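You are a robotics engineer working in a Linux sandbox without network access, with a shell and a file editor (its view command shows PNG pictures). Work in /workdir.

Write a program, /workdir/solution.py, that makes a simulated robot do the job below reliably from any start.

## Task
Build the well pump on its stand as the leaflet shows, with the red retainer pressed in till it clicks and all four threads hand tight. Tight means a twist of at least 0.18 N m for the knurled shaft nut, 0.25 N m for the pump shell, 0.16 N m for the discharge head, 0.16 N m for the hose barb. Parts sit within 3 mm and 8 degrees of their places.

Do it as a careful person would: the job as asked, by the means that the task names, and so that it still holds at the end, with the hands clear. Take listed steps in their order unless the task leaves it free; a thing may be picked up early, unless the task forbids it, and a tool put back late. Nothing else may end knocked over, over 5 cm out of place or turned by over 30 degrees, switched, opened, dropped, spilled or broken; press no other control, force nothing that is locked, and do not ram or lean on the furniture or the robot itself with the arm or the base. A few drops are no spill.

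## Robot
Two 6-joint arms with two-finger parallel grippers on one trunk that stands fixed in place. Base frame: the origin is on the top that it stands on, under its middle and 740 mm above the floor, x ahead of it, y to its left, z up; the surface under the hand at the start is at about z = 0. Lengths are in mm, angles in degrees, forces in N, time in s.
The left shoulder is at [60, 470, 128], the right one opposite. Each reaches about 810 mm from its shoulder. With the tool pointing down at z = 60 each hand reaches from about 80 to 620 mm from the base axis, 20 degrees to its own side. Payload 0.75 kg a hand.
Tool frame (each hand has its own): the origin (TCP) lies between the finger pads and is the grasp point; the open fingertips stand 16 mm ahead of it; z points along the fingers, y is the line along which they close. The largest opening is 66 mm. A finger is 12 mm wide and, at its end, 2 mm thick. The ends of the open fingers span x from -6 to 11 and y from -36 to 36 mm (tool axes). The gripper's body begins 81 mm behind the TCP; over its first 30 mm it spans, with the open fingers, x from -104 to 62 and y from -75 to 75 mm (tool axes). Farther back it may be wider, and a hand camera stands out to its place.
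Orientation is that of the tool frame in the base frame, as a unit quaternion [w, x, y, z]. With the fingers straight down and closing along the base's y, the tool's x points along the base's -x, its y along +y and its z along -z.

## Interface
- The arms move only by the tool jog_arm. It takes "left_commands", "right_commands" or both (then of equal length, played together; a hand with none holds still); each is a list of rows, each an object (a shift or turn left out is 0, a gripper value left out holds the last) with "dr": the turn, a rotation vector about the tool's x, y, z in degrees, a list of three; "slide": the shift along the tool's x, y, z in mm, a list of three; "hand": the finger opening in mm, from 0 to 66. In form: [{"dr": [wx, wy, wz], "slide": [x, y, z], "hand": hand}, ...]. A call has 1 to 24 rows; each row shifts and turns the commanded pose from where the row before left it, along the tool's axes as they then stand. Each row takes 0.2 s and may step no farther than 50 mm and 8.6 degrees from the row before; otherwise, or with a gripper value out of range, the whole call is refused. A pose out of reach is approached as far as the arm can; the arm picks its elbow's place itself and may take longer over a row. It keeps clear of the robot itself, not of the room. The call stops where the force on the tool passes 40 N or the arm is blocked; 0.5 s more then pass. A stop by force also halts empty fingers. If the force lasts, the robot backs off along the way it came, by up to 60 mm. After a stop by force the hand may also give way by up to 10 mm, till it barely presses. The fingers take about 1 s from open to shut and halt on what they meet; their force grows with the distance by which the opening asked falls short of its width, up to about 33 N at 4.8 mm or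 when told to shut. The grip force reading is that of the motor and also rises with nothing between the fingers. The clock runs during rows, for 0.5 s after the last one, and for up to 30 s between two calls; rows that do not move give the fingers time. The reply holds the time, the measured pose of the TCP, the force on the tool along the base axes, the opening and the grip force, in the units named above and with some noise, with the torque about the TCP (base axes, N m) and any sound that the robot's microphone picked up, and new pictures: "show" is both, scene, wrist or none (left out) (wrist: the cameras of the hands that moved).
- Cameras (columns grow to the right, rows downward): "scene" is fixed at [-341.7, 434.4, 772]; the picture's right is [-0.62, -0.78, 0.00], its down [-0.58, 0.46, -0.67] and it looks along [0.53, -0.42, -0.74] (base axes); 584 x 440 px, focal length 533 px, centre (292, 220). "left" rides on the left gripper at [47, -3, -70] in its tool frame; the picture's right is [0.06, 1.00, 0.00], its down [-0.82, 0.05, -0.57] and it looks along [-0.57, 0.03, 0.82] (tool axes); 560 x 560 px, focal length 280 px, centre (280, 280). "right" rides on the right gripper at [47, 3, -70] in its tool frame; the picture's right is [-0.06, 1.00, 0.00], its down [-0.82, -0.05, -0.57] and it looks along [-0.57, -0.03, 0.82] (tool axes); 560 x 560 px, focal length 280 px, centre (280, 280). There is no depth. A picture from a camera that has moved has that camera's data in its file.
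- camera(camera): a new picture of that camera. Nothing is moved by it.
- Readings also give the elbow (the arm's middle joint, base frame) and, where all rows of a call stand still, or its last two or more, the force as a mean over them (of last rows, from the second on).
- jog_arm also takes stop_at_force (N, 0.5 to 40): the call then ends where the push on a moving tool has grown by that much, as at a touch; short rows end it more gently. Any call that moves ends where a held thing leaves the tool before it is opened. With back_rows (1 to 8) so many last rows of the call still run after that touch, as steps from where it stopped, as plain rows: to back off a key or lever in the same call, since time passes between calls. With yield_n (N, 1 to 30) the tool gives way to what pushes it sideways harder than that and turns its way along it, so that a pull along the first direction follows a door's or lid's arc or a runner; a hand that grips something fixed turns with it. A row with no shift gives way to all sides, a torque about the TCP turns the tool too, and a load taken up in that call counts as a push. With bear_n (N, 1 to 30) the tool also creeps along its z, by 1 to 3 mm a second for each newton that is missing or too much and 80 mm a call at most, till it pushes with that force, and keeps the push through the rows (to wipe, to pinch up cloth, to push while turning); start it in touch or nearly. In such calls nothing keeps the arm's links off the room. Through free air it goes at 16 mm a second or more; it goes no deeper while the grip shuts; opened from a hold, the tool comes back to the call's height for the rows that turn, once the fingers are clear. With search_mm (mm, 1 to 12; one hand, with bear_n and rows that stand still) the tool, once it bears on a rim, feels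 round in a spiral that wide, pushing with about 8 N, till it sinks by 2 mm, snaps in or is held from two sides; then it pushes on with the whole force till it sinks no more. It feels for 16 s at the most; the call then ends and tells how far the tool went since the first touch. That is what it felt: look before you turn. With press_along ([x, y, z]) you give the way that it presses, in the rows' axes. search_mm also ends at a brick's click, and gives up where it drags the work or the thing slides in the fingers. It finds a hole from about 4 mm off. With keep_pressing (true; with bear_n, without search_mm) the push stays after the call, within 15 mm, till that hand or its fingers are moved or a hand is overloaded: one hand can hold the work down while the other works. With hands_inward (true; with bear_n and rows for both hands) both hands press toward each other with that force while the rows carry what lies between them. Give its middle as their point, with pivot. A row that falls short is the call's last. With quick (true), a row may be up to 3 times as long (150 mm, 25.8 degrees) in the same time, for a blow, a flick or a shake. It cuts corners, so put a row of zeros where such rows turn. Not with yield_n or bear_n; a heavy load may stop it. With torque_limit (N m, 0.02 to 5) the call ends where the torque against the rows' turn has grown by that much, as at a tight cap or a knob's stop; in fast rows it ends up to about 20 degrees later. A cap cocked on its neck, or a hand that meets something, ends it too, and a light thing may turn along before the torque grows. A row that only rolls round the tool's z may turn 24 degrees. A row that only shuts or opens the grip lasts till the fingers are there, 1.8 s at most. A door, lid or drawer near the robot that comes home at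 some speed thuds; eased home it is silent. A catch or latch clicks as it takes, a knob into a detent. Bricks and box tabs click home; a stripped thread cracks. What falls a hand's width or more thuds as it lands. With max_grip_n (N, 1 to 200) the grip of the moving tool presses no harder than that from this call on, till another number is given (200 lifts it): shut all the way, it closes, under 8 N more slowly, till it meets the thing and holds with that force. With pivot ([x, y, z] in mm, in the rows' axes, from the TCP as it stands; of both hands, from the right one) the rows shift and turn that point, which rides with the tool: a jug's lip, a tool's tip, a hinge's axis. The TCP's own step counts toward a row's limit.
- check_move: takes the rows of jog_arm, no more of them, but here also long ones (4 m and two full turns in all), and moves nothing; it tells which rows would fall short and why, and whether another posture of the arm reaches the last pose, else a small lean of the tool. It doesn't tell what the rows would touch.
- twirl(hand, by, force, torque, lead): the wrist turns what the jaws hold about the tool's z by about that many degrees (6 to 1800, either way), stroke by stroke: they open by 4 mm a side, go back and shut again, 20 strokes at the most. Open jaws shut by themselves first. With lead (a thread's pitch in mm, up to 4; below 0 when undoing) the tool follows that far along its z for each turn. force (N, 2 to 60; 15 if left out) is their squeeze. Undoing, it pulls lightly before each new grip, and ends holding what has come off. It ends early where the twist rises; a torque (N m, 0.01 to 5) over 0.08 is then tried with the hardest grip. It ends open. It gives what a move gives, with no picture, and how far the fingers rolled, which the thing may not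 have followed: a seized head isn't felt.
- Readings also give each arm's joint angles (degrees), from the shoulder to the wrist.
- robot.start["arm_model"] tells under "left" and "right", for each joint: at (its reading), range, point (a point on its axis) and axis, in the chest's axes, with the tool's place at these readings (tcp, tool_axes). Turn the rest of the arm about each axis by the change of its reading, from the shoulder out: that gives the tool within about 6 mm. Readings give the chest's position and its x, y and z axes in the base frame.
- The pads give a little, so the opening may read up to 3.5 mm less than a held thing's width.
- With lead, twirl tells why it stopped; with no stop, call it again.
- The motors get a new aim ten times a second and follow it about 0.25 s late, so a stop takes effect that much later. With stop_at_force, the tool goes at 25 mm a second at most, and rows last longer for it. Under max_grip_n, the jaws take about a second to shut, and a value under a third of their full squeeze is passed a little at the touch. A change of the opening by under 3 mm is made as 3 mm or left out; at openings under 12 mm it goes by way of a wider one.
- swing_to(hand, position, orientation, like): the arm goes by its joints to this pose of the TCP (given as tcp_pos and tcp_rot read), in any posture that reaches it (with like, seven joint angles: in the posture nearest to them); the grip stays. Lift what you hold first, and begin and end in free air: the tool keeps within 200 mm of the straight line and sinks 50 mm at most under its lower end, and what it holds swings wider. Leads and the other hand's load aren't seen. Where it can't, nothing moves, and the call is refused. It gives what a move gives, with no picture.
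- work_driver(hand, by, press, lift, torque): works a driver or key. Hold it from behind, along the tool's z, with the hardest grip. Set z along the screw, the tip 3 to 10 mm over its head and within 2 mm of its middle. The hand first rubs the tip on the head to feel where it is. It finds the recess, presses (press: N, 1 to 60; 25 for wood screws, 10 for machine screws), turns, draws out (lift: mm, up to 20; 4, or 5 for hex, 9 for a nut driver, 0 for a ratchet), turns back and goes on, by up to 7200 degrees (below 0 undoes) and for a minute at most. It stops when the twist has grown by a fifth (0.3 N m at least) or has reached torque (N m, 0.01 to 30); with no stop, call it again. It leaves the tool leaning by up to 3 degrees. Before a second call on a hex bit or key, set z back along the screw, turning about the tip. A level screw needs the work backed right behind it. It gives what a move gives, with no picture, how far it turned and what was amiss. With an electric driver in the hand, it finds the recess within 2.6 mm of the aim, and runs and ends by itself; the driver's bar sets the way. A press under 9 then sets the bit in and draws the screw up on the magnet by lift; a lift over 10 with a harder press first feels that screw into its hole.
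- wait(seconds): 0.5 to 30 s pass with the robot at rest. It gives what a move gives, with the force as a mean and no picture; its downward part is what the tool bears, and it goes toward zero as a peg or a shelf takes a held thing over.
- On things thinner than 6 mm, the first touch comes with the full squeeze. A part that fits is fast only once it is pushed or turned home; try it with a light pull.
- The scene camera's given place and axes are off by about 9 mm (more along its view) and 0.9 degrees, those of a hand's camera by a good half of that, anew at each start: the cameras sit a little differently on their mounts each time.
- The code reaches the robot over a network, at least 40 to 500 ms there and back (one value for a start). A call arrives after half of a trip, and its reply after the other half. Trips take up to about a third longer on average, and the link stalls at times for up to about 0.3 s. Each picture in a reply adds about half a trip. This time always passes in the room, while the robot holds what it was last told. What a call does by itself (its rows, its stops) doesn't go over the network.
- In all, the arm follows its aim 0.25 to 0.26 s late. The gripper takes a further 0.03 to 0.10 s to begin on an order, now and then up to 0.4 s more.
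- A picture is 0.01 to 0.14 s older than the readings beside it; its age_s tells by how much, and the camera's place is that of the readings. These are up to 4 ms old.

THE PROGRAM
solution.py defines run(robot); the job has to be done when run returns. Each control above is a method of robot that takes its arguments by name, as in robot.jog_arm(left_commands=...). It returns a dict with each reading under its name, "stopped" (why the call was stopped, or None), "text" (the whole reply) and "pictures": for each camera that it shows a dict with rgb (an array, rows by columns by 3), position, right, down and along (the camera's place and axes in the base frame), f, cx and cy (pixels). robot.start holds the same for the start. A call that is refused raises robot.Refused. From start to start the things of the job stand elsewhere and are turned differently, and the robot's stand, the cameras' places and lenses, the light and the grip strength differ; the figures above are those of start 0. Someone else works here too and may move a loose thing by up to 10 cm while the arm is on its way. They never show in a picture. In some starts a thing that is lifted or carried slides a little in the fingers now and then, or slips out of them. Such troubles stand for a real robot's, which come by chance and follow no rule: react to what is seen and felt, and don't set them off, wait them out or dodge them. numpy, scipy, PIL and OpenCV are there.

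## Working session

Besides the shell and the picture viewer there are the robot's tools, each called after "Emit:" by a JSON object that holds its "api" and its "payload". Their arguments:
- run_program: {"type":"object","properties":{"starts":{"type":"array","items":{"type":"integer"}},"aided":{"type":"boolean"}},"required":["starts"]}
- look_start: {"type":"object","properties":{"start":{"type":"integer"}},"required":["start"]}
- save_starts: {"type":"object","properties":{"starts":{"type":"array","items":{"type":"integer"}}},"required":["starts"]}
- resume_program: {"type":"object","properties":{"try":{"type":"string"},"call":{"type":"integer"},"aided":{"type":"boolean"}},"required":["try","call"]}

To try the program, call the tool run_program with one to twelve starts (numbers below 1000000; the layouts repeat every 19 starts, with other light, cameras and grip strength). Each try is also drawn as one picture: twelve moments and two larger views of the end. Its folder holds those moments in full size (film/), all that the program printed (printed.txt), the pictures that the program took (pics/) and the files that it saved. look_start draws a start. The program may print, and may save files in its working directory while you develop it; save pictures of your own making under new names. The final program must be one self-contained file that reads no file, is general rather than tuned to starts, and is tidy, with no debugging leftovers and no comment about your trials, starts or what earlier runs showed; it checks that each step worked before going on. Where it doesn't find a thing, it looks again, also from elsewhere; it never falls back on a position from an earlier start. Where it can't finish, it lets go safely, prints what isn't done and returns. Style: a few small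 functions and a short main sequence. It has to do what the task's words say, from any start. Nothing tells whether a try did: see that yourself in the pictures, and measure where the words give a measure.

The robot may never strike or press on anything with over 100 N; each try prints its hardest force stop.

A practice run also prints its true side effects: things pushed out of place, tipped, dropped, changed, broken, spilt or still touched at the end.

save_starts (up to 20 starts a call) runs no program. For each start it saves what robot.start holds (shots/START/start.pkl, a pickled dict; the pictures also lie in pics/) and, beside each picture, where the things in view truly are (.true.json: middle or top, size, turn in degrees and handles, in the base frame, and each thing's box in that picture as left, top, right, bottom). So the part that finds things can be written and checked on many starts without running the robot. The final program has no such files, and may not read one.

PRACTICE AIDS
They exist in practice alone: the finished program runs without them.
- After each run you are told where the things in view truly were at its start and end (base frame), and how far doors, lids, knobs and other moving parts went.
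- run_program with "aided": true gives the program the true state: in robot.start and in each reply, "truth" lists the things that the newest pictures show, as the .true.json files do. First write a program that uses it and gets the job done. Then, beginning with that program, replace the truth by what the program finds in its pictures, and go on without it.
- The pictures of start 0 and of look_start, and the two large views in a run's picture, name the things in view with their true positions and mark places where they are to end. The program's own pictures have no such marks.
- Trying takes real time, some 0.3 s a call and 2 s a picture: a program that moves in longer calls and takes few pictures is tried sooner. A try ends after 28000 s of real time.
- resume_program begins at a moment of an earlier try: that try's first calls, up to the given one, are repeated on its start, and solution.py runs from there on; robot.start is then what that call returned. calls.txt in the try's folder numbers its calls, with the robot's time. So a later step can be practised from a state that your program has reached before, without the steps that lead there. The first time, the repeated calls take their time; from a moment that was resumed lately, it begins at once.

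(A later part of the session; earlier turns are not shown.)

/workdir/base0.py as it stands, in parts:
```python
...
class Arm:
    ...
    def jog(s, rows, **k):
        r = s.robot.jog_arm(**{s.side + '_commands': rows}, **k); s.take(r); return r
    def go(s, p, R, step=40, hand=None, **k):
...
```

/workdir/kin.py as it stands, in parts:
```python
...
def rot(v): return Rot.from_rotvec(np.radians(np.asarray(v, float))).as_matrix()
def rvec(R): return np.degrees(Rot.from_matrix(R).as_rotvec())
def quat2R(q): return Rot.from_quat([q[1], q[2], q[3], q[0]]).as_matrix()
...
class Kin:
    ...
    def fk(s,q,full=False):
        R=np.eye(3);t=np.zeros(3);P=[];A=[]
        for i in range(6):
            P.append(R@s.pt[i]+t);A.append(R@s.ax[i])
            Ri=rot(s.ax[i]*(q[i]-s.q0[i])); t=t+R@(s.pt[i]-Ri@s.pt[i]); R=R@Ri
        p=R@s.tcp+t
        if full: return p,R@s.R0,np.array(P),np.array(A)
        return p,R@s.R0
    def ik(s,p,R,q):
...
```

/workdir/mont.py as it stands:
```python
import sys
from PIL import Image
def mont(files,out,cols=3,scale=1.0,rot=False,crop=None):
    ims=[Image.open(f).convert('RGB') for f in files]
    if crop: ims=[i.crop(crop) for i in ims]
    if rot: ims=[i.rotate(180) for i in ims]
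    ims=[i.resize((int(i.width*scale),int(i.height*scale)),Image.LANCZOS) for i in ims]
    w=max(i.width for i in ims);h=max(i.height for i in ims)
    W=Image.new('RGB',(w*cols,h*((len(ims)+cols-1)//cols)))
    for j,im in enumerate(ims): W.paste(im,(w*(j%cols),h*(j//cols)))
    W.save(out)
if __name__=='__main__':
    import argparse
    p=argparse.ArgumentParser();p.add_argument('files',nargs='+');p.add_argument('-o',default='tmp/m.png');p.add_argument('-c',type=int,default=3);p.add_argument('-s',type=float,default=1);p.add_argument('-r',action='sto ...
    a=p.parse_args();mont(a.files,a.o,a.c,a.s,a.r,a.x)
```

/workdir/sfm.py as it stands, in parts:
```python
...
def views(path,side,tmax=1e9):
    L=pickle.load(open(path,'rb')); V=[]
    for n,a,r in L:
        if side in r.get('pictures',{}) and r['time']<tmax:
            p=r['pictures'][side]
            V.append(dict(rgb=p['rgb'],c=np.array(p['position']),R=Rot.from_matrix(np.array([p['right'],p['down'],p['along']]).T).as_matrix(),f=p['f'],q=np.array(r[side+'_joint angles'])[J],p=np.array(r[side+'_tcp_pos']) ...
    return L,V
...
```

```bash
cd /workdir; cat > fit.py <<'EOF'
from sfm import *
def grav(k,q):
    p,R,P,A=k.fk(q,True)
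    ms=[(0.8,(P[1]+P[2])/2,1),(0.9,(P[2]+P[4])/2,2),(0.9,P[4]+(p-P[4])*0.55+R[:,0]*8,5)]
    tau=np.zeros(6)
    for m,c,last in ms:
        for j in range(last+1): tau[j]+=A[j]@np.cross(c-P[j],[0,0,-9.81*m])/1000
    return tau
if __name__=='__main__':
 for s in (0,15):
  for side in ('left','right'):
    V,C,R,X,cnt,T=pickle.load(open(f'tmp/ba{s}{side}.pkl','rb'))
    k=Kin(pickle.load(open(f'shots/{s}/start.pkl','rb')),side)
    I=[i for i in range(len(V)) if cnt[i]>=40]
    Q=[];M=[]
    for i in I:
        v=V[i]; M.append((v['Rt'].T@(v['c']-v['p']),v['Rt'].T@v['R']))
    mc=np.mean([m[0] for m in M],0);mR=Rot.from_matrix([m[1] for m in M]).mean().as_matrix()
    for i in I:
        v=V[i];Rt=v['R']@mR.T;Q.append(k.ik(v['c']-Rt@mc,Rt,v['q']))
    Q=np.array(Q);G=np.array([grav(k,q) for q in Q])
    def res(x,mode):
        out=[]
        for n,i in enumerate(I):
            q=Q[n]+x[:6]
            if mode>=1:q=q+x[19:25]*G[n]
            if mode>=2:q=q+x[25:31]*np.tanh(G[n]/0.05)
            if mode>=3:q=q+x[31:37]*(Q[n]-Q.mean(0))/100
            p,Rt=k.fk(q);c=p+Rt@(mc+x[6:9]);Rc=Rt@rot(x[9:12])@mR
            W=rot(x[12:15])
            out+=[(W@(C[i]-C.mean(0))*(1+x[18]/100)+C.mean(0)+x[15:18]-c),rvec(W@R[i]@Rc.T)*5]
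        return np.r_[np.ravel(out),x[:6]*.1,x[6:9]*.05,x[9:12]*.5,x[19:]*.1]
    for mode in range(4):
        f=least_squares(res,np.zeros(37),args=(mode,))
        r=f.fun[:6*len(I)].reshape(-1,6);x=f.x
        print(s,side,mode,'rms',r[:,:3].std().round(2),(r[:,3:].std()/5).round(2),'dq',x[:6].round(1),'mount',x[6:12].round(1),'sc',x[18].round(1),*( [x[19:25]] if mode>0 else []),*([x[25:31]] if mode>1 else []),*([x[31:37]] if mode>2 else []))
EOF
python3 fit.py | sed 's/  */ /g'
```

```text
0 left 0 rms 0.42 0.08 dq [-0. -0.4 0. -1.4 -0. -1.5] mount [ 8.4 0.2 -8.8 -0.1 -0.5 0.1] sc 0.8
0 left 1 rms 0.42 0.07 dq [-0. -0.5 0.2 -1.4 -0.1 -1.5] mount [ 8.6 0.2 -8.5 -0.2 -0.5 0.1] sc 0.8 [ 0. 0.02 -0. 0.06 0.14 2.02]
0 left 2 rms 0.41 0.07 dq [-0. -0.3 0. -1.4 -0.1 -1.5] mount [ 8.6 0.2 -8.7 -0.1 -0.5 0.1] sc 0.8 [-0. 0.01 0.01 -0.36 0.17 0.01] [-0. -0.27 0.03 0.1 -0.02 0.16]
0 left 3 rms 0.39 0.06 dq [-0. -0.1 -0.2 -1.4 -0. -1.5] mount [ 8.5 0.2 -8.9 -0.1 -0.4 0.1] sc 0.9 [ 0. 0.04 0.05 -0.38 0.13 -0.01] [-0. -0.05 -0.22 0.07 -0.03 -0.45] [-0.92 0.08 0.37 -0.63 0.09 -0.45]
0 right 0 rms 0.42 0.08 dq [-0. 0.1 -0.2 -0. 1.1 2.7] mount [ 2.5 -4.1 -0.6 0.5 -0.4 0.1] sc 0.3
0 right 1 rms 0.41 0.08 dq [-0. 0.1 -0.1 -0.1 1.2 2.7] mount [ 2.5 -4.1 -0.7 0.5 -0.4 0.1] sc 0.3 [-0. -0.01 -0.04 -0.12 0.02 2.72]
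0 right 2 rms 0.41 0.07 dq [-0. 0. -0. -0.1 1.2 2.7] mount [ 2.4 -4.1 -0.6 0.5 -0.4 0.1] sc 0.3 [ 0. -0.01 -0.04 0.04 -0.04 0.02] [-0. 0.04 -0.02 -0.04 0.02 0.34]
0 right 3 rms 0.41 0.07 dq [-0. -0.1 0.2 -0.1 1.2 2.7] mount [ 2.5 -4.1 -0.9 0.5 -0.4 0.1] sc 0.3 [-0. 0.06 -0.15 -0.2 -0.11 0.01] [-0. -0.14 0.2 -0.03 -0. 0.32] [ 0.06 -0.65 0.03 -0.25 -0.21 -0.03]
15 left 0 rms 0.4 0.11 dq [ 0. 0.8 0.1 -1.1 0.9 1.9] mount [-1.5 1.2 6.1 0.6 0. -0.1] sc -0.1
15 left 1 rms 0.41 0.1 dq [ 0. 0.9 -0. -1.1 0.9 1.9] mount [-1.7 1.2 6.1 0.7 0. -0.1] sc -0.1 [-0. -0.01 0.03 0.45 -0.03 1.1 ]
15 left 2 rms 0.39 0.1 dq [ 0. 0.5 -0. -1.1 0.9 1.8] mount [-1.5 1.3 5.9 0.7 0.1 -0.1] sc -0.1 [ 0. -0.01 0.03 -0.2 -0.03 -0.01] [-0. 0.51 -0.03 0.16 -0.01 0.01]
15 left 3 rms 0.37 0.09 dq [-0. 0.7 0. -1. 0.8 1.8] mount [-1.6 1.4 5.8 0.7 0.1 -0.1] sc -0.4 [ 0. -0.04 -0. -0.2 0.27 -0.02] [ 0. 0.65 0.01 0.12 -0.03 -0.18] [-0.91 -0.02 -0.23 -0.38 0.16 -0.17]
15 right 0 rms 0.43 0.08 dq [ 0. -0.2 0.5 -0.9 1.4 -1.3] mount [ 5.2 0.7 -3.6 0.4 0.4 -0.1] sc 1.4
15 right 1 rms 0.4 0.07 dq [ 0. -0.2 1.4 -0.9 1.3 -1.3] mount [ 5.3 0.7 -3.6 0.4 0.4 -0.1] sc 1.4 [ 0. -0.02 -0.2 0.18 0.27 2.64]
15 right 2 rms 0.4 0.07 dq [ 0. -0.1 0.7 -0.9 1.3 -1.3] mount [ 5.3 0.7 -3.6 0.4 0.4 -0.1] sc 1.4 [-0. -0.02 -0.21 0.28 0.22 0.02] [-0. -0.08 0.7 -0.03 0.02 0.32]
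15 right 3 rms 0.38 0.07 dq [ 0. -0.1 0.9 -0.9 1.3 -1.3] mount [ 5.3 0.7 -3.6 0.4 0.4 -0.1] sc 1.4 [-0. 0.04 -0.28 -0.74 0.44 0.03] [ 0. -0.14 0.86 0.01 0.02 0.38] [-0.3 -0.59 0.08 -0.95 0.24 0.02]
```

```bash
cd /workdir
cat > fr.py <<'EOF'
from kin import *
import pickle,cv2
def plot(series,out,h=170,w=1400):
    ims=[]
    for name,ys in series:
        im=np.full((h,w,3),255,np.uint8);lo=min(np.min(y) for y in ys);hi=max(np.max(y) for y in ys)+1e-6
        for y,c in zip(ys,[(200,0,0),(0,0,200),(0,150,0),(0,0,0)]):
            pts=np.c_[np.linspace(10,w-10,len(y)),h-10-(np.array(y)-lo)/(hi-lo)*(h-20)].astype(np.int32)
            cv2.polylines(im,[pts],False,c,1,cv2.LINE_AA)
            for p in pts: cv2.circle(im,tuple(map(int,p)),2,c,-1)
        if lo<0<hi: y0=int(h-10+lo/(hi-lo)*(h-20)); cv2.line(im,(0,y0),(w,y0),(180,180,180))
        cv2.putText(im,f'{name} [{lo:.2f},{hi:.2f}]',(5,15),0,.5,(0,0,0));im[-1]=0;ims.append(im)
    cv2.imwrite(out,np.vstack(ims))
def replay(L,side):
    k=Kin(L[0][2],side);r=L[0][2];cp=np.array(r[side+'_tcp_pos']);cR=quat2R(r[side+'_tcp_rot']);out=[]
    for n,a,r in L[1:]:
        if side+'_commands' not in a: continue
        for row in a[side+'_commands']:
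            cp=cp+cR@row.get('slide',[0,0,0]);cR=cR@rot(row.get('dr',[0,0,0]))
        p=np.array(r[side+'_tcp_pos']);R=quat2R(r[side+'_tcp_rot']);q=k.ik(p,R,np.array(r[side+'_joint angles'])[J])
        if r['stopped'] or 'out of reach' in r['text']: cp,cR=p,R
        out.append((r['time'],k.ik(cp,cR,q),q))
    return out
if __name__=='__main__':
    L=pickle.load(open('runs/004_start15/log.pkl','rb'))
    o=[x for x in replay(L,'left') if 46<x[0]<88]
    qc=np.array([x[1] for x in o]);q=np.array([x[2] for x in o])
    plot([(f'j{j}',[qc[:,j],q[:,j]]) for j in range(6)],'tmp/m.png')
    o=replay(L,'right');prev=None
    for t,qc,q in o:
        if prev is not None: print(t,(q-qc).round(2),np.sign(qc-prev).astype(int))
        prev=qc
EOF
python3 fr.py
```

```text
3.8 [-0.13 -0.83  0.41 -0.01 -0.66  0.79] [ 1 -1  1 -1 -1 -1]
91.0 [ 0.03 -0.83  0.64  0.13 -0.63  0.26] [ 1 -1  1  1 -1  1]
92.6 [ 0.52 -0.88  0.17 -0.58 -0.66  0.92] [ 1  1  1  1 -1  1]
94.0 [-0.18 -0.05 -0.2  -0.69 -0.36  1.17] [ 1 -1  1 -1 -1 -1]
95.5 [-0.06 -0.7  -0.1  -0.76 -0.34  0.88] [-1  1  1 -1 -1 -1]
97.0 [-0.18  0.7  -0.19 -1.03  0.12  1.62] [ 1 -1  1 -1 -1  1]
98.3 [ 0.84 -0.45  1.25 -1.88  0.74  2.47] [-1  1 -1 -1 -1  1]
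100.0 [ 0.32 -1.21  1.54 -0.97 -0.92  1.15] [-1  1 -1  1  1 -1]
101.5 [ 0.25 -0.91  1.03 -0.2  -0.71  0.19] [-1  1 -1 -1  1  1]
103.2 [-0.3   0.21 -0.07 -0.48 -0.15  0.39] [ 1 -1  1 -1 -1  1]
105.5 [-0.14  0.09  0.09 -0.73 -0.37  1.12] [ 1  1 -1 -1  1 -1]
107.2 [-0.08 -0.36 -0.13 -0.8   0.21  0.66] [-1 -1  1 -1 -1  1]
108.7 [-0.31 -0.58  0.97 -0.92 -0.18  0.85] [ 1  1 -1 -1  1  1]
110.8 [ 0.12 -0.63  0.8  -0.53 -0.4   0.47] [-1 -1  1  1 -1 -1]
113.0 [-0.42 -0.81  0.92 -0.38 -0.4   0.14] [ 1  1 -1 -1  1  1]
115.5 [-0.42 -0.36  0.18 -0.15 -0.1  -0.33] [ 1 -1  1  1 -1  1]
118.0 [-0.43 -0.45  0.75 -0.39 -1.07  0.63] [-1  1 -1 -1  1 -1]
120.1 [-0.38  0.18  0.87 -0.54 -0.94  0.8 ] [ 1  1 -1 -1  1 -1]
122.1 [ 0.2   0.45 -0.22 -0.39 -0.06  0.96] [-1 -1  1 -1 -1 -1]
124.6 [ 0.25  0.02  0.02 -0.16 -0.4   0.14] [-1 -1  1 -1  1  1]
```

View /workdir/tmp/m.png

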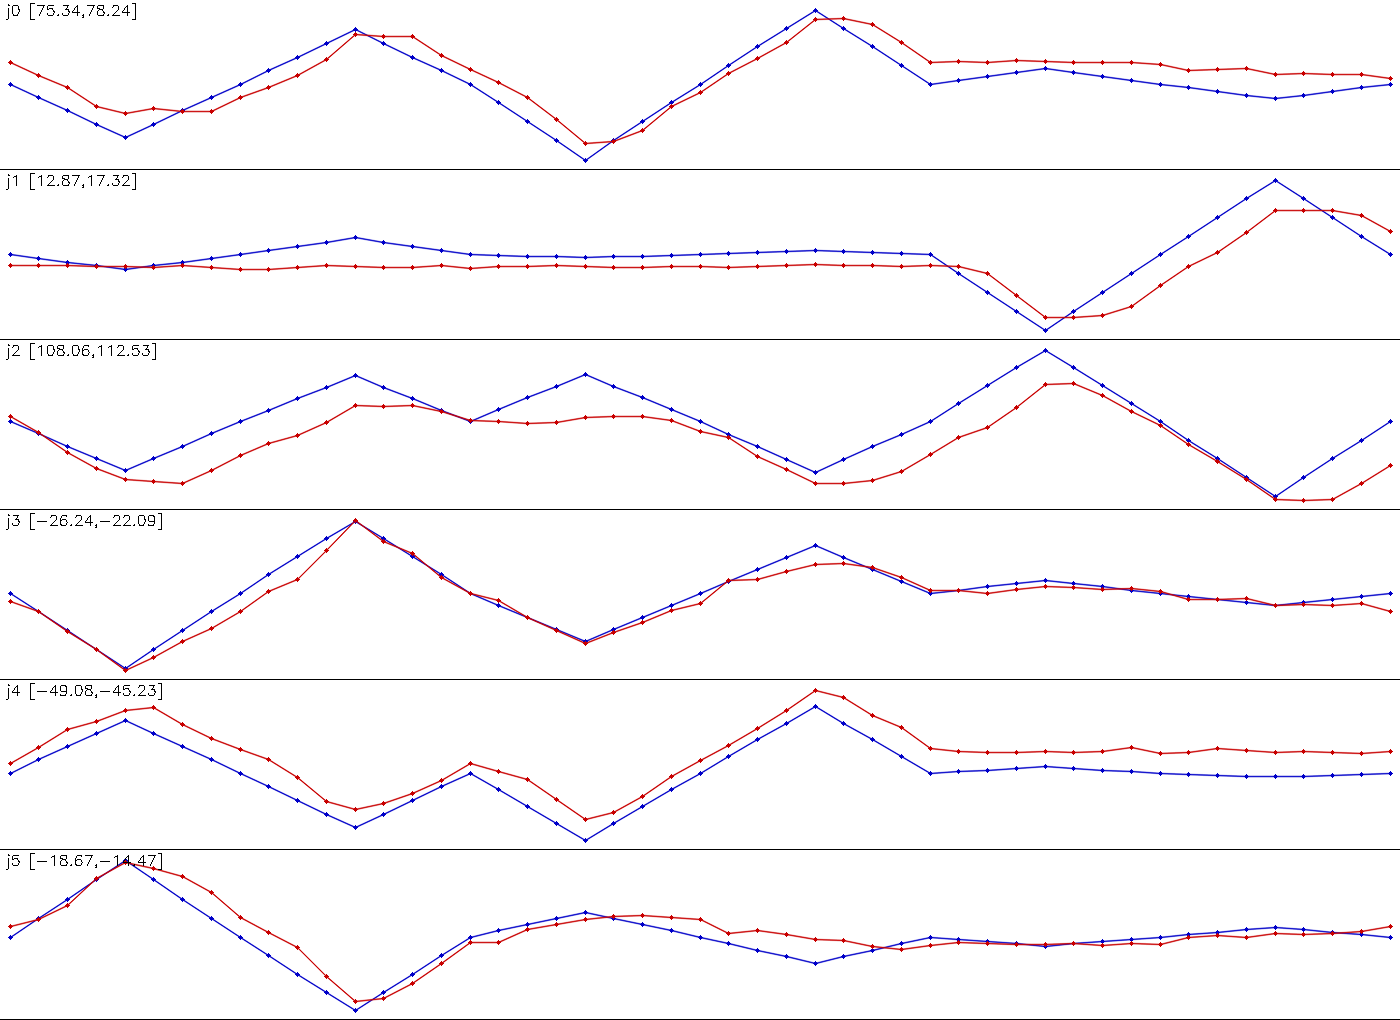

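```bash
cd /workdir; cat > dev0.py <<'EOF'
import numpy as np, cv2, pickle
np.set_printoptions(precision=2, suppress=True, linewidth=200)
def rot(v): return cv2.Rodrigues(np.radians(np.asarray(v, float)))[0]
def rvec(R):
    from scipy.spatial.transform import Rotation
    return np.degrees(Rotation.from_matrix(R).as_rotvec())
def quat2R(q):
    from scipy.spatial.transform import Rotation
    return Rotation.from_quat([q[1], q[2], q[3], q[0]]).as_matrix()
DOWN = np.diag([-1.0, 1.0, -1.0])
def tool(yaw=0, pitch=0, roll=0): return rot([0, 0, yaw]) @ rot([0, -pitch, 0]) @ DOWN @ rot([0, 0, roll])
J=[0,1,3,4,5,6]
class Arm:
    def __init__(s, robot, side):
        s.robot, s.side = robot, side
        m=robot.start['arm_model'][side]
        s.q0=np.array(m['at'])[J]; s.pt=np.array(m['point'])[J]+[0,0,128]; s.ax=np.array(m['axis'])[J]
        s.ax/=np.linalg.norm(s.ax,axis=1)[:,None]
        s.tcp=np.array(m['tcp'])+[0,0,128]; s.R0=rot(rvec(np.array(m['tool_axes']).T)); s.rng=np.array(m['range'])[J]
        s.take(robot.start); s.cp, s.cR = s.p.copy(), s.R.copy()
    def fk(s,q,full=False):
        R=np.eye(3);t=np.zeros(3);P=[];A=[]
        for i in range(6):
            P.append(R@s.pt[i]+t);A.append(R@s.ax[i])
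            Ri=rot(s.ax[i]*(q[i]-s.q0[i])); t=t+R@(s.pt[i]-Ri@s.pt[i]); R=R@Ri
        p=R@s.tcp+t
        if full: return p,R@s.R0,np.array(P),np.array(A)
        return p,R@s.R0
    def ik(s,p,R,q):
        q=np.array(q,float)
        for _ in range(40):
            p1,R1,P,A=s.fk(q,True)
            Jm=np.vstack([np.cross(A,p1-P).T*np.pi/180,A.T])
            e=np.r_[p-p1,rvec(R@R1.T)]
            d=np.linalg.solve(Jm.T@Jm+1e-4*np.eye(6),Jm.T@e); q+=d*min(1,15/max(1e-9,abs(d).max()))
            if abs(d).max()<1e-4:break
        return q
    def take(s, r):
        s.r = r
        s.p = np.array(r[s.side + '_tcp_pos']); s.R = quat2R(r[s.side + '_tcp_rot'])
        s.f = np.array(r[s.side + '_contact_force']); s.w = r[s.side + '_width']
        s.q = s.ik(s.p, s.R, np.array(r[s.side + '_joint angles'])[J])
    def rows(s, p, R, step=40, astep=8, hand=None):
        p = np.asarray(p, float); dv = rvec(s.cR.T @ R); dp = p - s.cp
        n = int(max(1, np.ceil(np.linalg.norm(dp) / step), np.ceil(np.linalg.norm(dv) / astep)))
        out = []
        for i in range(n):
            row = {'slide': [float(v) for v in s.cR.T @ dp / n], 'dr': [float(v) for v in dv / n]}
            if hand is not None: row['hand'] = hand
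            s.cp = s.cp + dp / n; s.cR = s.cR @ rot(dv / n)
            out.append(row)
        return out
    def jog(s, rows, **k):
        r = s.robot.jog_arm(**{s.side + '_commands': rows}, **k); s.take(r)
        if r['stopped'] or 'out of reach' in r['text']:
            print(s.side, r['time'], r['stopped'], 'out of reach' in r['text']); s.cp, s.cR = s.p.copy(), s.R.copy()
        return r
    def go(s, p, R, step=40, hand=None, rest=0, **k):
        rows = s.rows(p, R, step, hand=hand) + [{'slide':[0,0,0]}]*rest
        while len(rows) > 24:
            s.jog(rows[:24]); rows = rows[24:]
        return s.jog(rows, **k)
class Log:
    def __init__(s, robot):
        s._r = robot; s.start = robot.start; s.Refused = robot.Refused; s.calls = [('start', {}, robot.start)]
    def __getattr__(s, n):
        f = getattr(s._r, n)
        def g(**k):
            r = f(**k); s.calls.append((n, k, r)); return r
        return g
    def save(s): pickle.dump(s.calls, open('log.pkl', 'wb'))
EOF
cat dev0.py > solution.py; cat >> solution.py <<'EOF'
def run(robot):
    robot = Log(robot)
    a = Arm(robot, 'right'); b = Arm(robot, 'left')
    rng = np.random.default_rng(1)
    a.go([280, -200, 300], tool(0)); a.go([150, -250, 280], tool(60))
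    for arm, sg in ((b, 1), (a, -1)):
        for k in range(14):
            p = np.array([rng.uniform(110, 230), sg * rng.uniform(90, 220), rng.uniform(90, 240) if sg > 0 else rng.uniform(230, 290)]); R = tool(-sg * rng.uniform(45, 95), rng.uniform(0, 20))
            arm.go(p, R); arm.go(p, R); arm.go(p, R, rest=2)
            arm.go(p + rng.normal(0, 6, 3), rot(rng.normal(0, 1, 3)) @ R, rest=2)
    # look at the left gripper with the right camera
    b.go([200, 130, 240], tool(0))
    a.go([190, -120, 280], tool(90, 30), rest=2, show='both')
    a.go([190, -60, 260], tool(90, 55), rest=2, show='wrist')
    b.go([200, 130, 240], tool(-45)); a.go(a.cp, a.cR, rest=2, show='wrist')
    b.go([200, 130, 240], tool(-90)); a.go(a.cp, a.cR, rest=2, show='wrist')
    b.go([200, 130, 240], tool(-180), hand=30); a.go(a.cp, a.cR, rest=2, show='wrist')
    b.go([200, 130, 240], tool(-90), hand=66)
    a.go([120, -200, 280], tool(70, 0), rest=2)
    # stand close-ups
    for p, o in [([190, 50, 200], (-85, 20)), ([190, 10, 170], (-85, 35)), ([190, 30, 120], (-85, 30)), ([190, 20, 70], (-85, 25)), ([190, 20, 200], (-85, 25)), ([190, -36, 215], (-85, 20)), ([200, 200, 200], (-60, 0)),
                 ([97, 215, 60], (-60, 0)), ([97, 215, 40], (-60, 20)), ([97, 250, 35], (-80, 30)), ([173, 215, 60], (-60, 0)), ([173, 200, 50], (-90, 30)), ([60, 160, 100], (-100, 0)), ([10, 150, 60], (-100, 10))]:
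        b.go(p, tool(*o), rest=2, show='wrist')
    b.go([100, 200, 200], tool(-60, 0))
    for p, o in [([110, -200, 130], (60, 0)), ([100, -200, 100], (90, 0)), ([70, -210, 70], (90, 20)), ([110, -200, 100], (45, 20)), ([110, -290, 110], (45, 0)), ([60, -290, 90], (120, 0)), ([60, -290, 90], (160, 0)), ([120, -250, 200], (30, 0))]:
        a.go(p, tool(*o), rest=2, show='wrist')
    robot.save()
    print('\n' * 3000)
EOF
```

```text
(no output)
```

Emit:
{"api": "run_program", "payload": {"starts": [0]}}

```text
start 0: the program ran to its end; ended at 191 s after 148 calls; force stops 0; side effects: none; picture: runs/005_start0/film.png
truly, at the start (base frame, mm): pump stand middle [195.0, -36.0, 93.0], turned -82.0 degrees; impeller middle [95.0, 284.0, 18.0], turned 66.0 degrees; diffuser middle [243.0, 352.0, 17.0], turned 162.0 degrees; impeller middle [97.0, 215.0, 18.0], turned -90.0 degrees; diffuser middle [247.0, 215.0, 19.0], turned -90.0 degrees; impeller middle [114.0, 119.0, 18.0], turned 12.0 degrees; diffuser middle [247.0, 133.0, 19.0], turned -90.0 degrees; impeller middle [29.0, 321.0, 18.0], turned -173.0 degrees; diffuser middle [173.0, 297.0, 19.0], turned -90.0 degrees; impeller middle [23.0, 215.0, 18.0], turned -90.0 degrees; diffuser middle [173.0, 215.0, 19.0], turned -90.0 degrees; inlet screen middle [61.0, -181.0, 21.0], turned -61.0 degrees; bearing sleeve middle [173.0, 160.0, 14.0], turned 19.0 degrees; valve poppet middle [129.0, -181.0, 29.0], turned -89.0 degrees; knurled shaft nut middle [-12.0, 127.0, 14.0], turned 169.0 degrees; pump shell middle [220.0, -269.0, 86.0], turned -89.0 degrees
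truly, at the end (base frame, mm): pump stand middle [195.0, -36.0, 93.0], turned -82.0 degrees; impeller middle [95.0, 284.0, 18.0], turned 66.0 degrees; diffuser middle [243.0, 352.0, 17.0], turned 162.0 degrees; impeller middle [42.0, 148.0, 18.0], turned -98.0 degrees; diffuser middle [247.0, 215.0, 19.0], turned -90.0 degrees; impeller middle [114.0, 119.0, 18.0], turned 12.0 degrees; diffuser middle [247.0, 133.0, 19.0], turned -90.0 degrees; impeller middle [29.0, 321.0, 18.0], turned -173.0 degrees; diffuser middle [173.0, 297.0, 19.0], turned -90.0 degrees; impeller middle [23.0, 215.0, 18.0], turned -90.0 degrees; diffuser middle [173.0, 215.0, 19.0], turned -90.0 degrees; inlet screen middle [61.0, -181.0, 21.0], turned -61.0 degrees; bearing sleeve middle [173.0, 160.0, 14.0], turned 19.0 degrees; valve poppet middle [129.0, -181.0, 29.0], turned -89.0 degrees; knurled shaft nut middle [-12.0, 127.0, 14.0], turned 169.0 degrees; pump shell middle [220.0, -269.0, 86.0], turned -89.0 degrees
```

```bash
cd /workdir; cat > dump.py <<'EOF'
import pickle,sys,os
from PIL import Image
def pics(path):
    L=pickle.load(open(path,'rb'));out=[]
    for i,(n,a,r) in enumerate(L):
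        for c,p in r.get('pictures',{}).items(): out.append((i,c,p,r))
    return L,out
if __name__=='__main__':
    L,P=pics(sys.argv[1]+'/log.pkl'); os.makedirs('tmp/p',exist_ok=True); os.system('rm -f tmp/p/*')
    for k,(i,c,p,r) in enumerate(P): Image.fromarray(p['rgb']).save(f'tmp/p/{k:03d}.png')
    print(' '.join(f'{k}:{i}{c[0]}' for k,(i,c,p,r) in enumerate(P)))
EOF
python3 dump.py runs/005_start0; python3 mont.py -r tmp/p/00[3-9].png -c 3 -s 0.9
```

```text
0:0s 1:0r 2:0l 3:116s 4:116r 5:117r 6:119r 7:121r 8:123r 9:126l 10:127l 11:128l 12:129l 13:130l 14:131l 15:132l 16:133l 17:134l 18:135l 19:136l 20:137l 21:138l 22:139l 23:141r 24:142r 25:143r 26:144r 27:145r 28:146r 29:147r 30:148r
```

View /workdir/tmp/m.png

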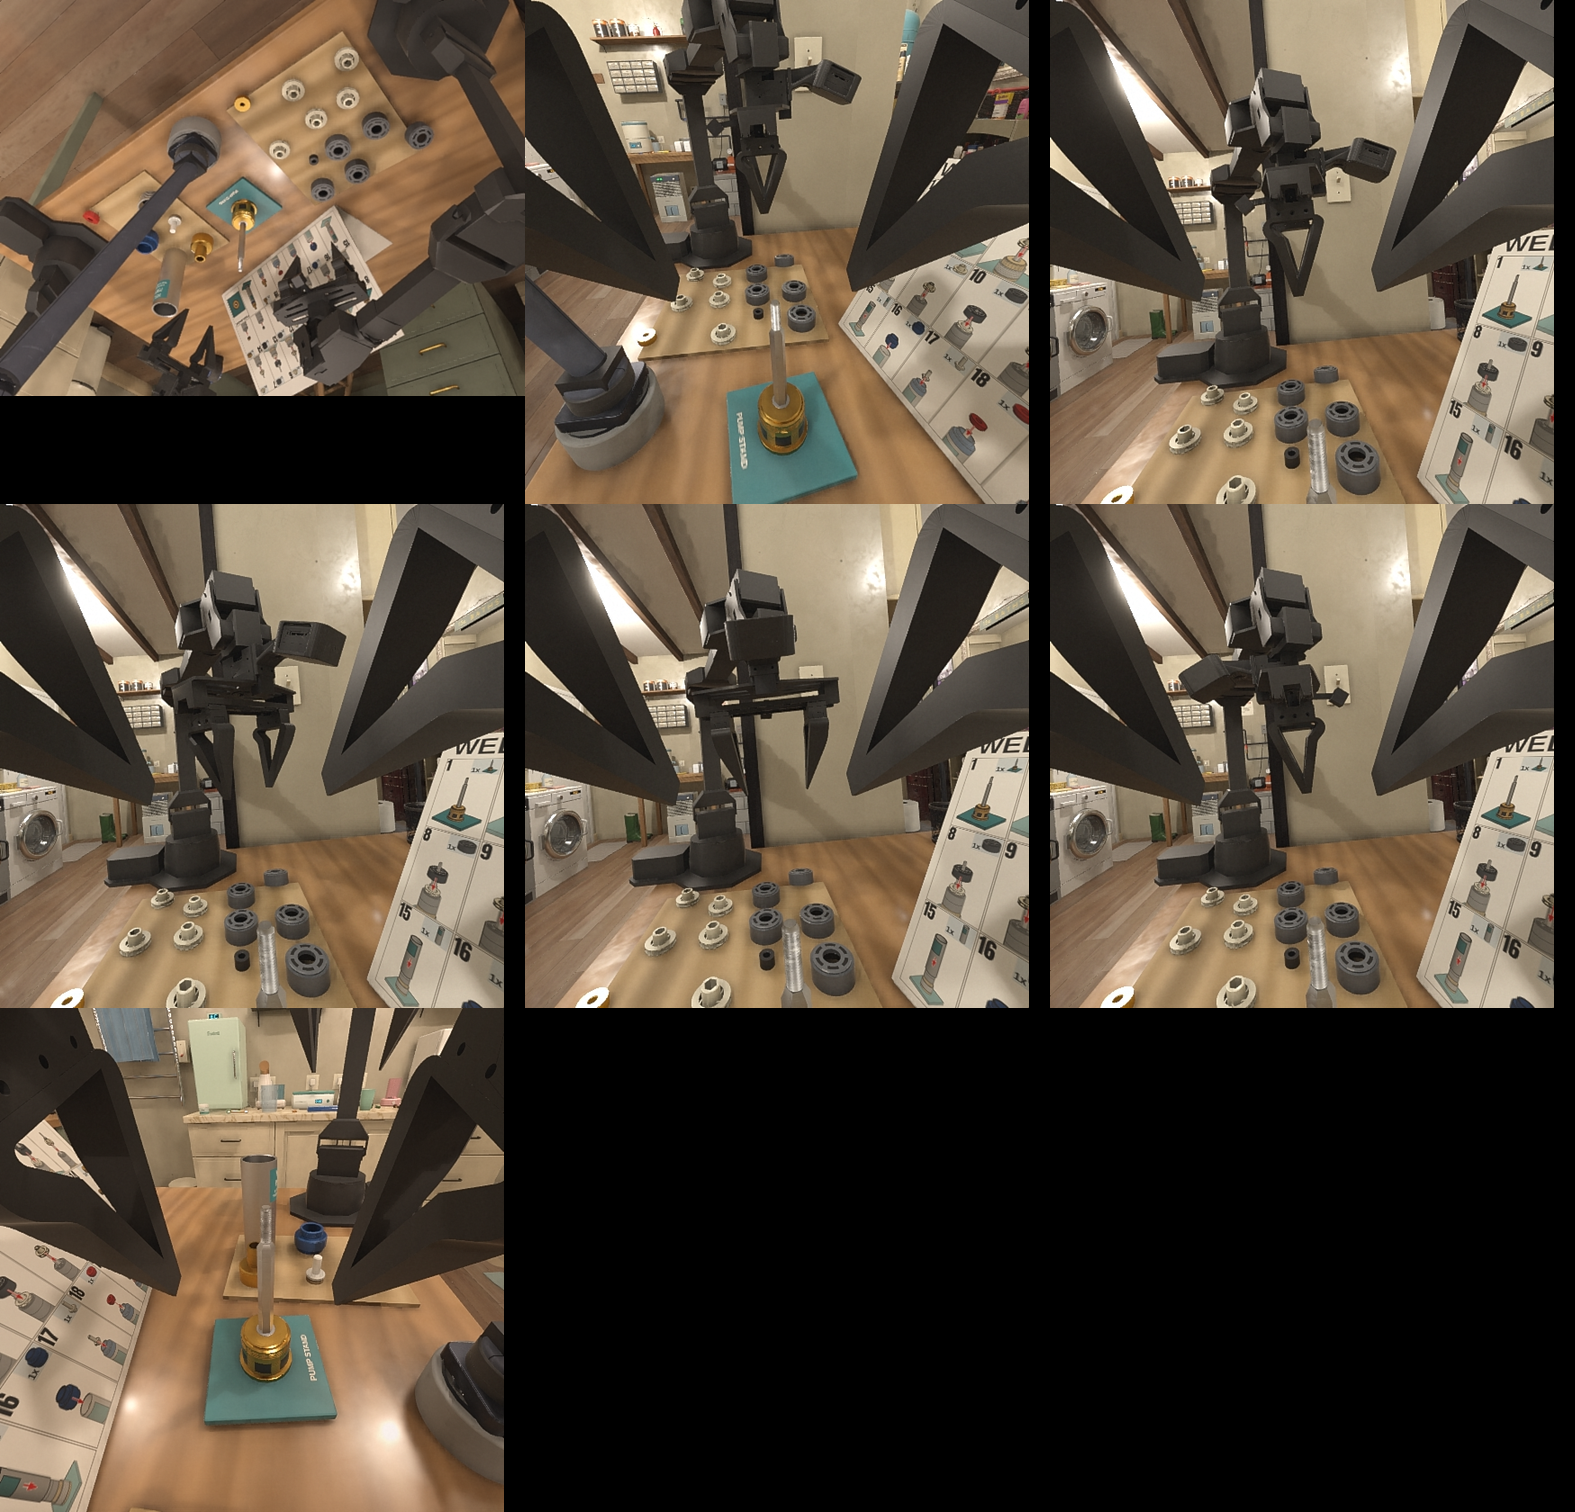

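```bash
cd /workdir; python3 mont.py -r tmp/p/01[0-4].png tmp/p/01[6-8].png tmp/p/020.png -c 3; python3 mont.py -r tmp/p/02[2-9].png tmp/p/030.png -c 3 -o tmp/m2.png
```

```text
(no output)
```

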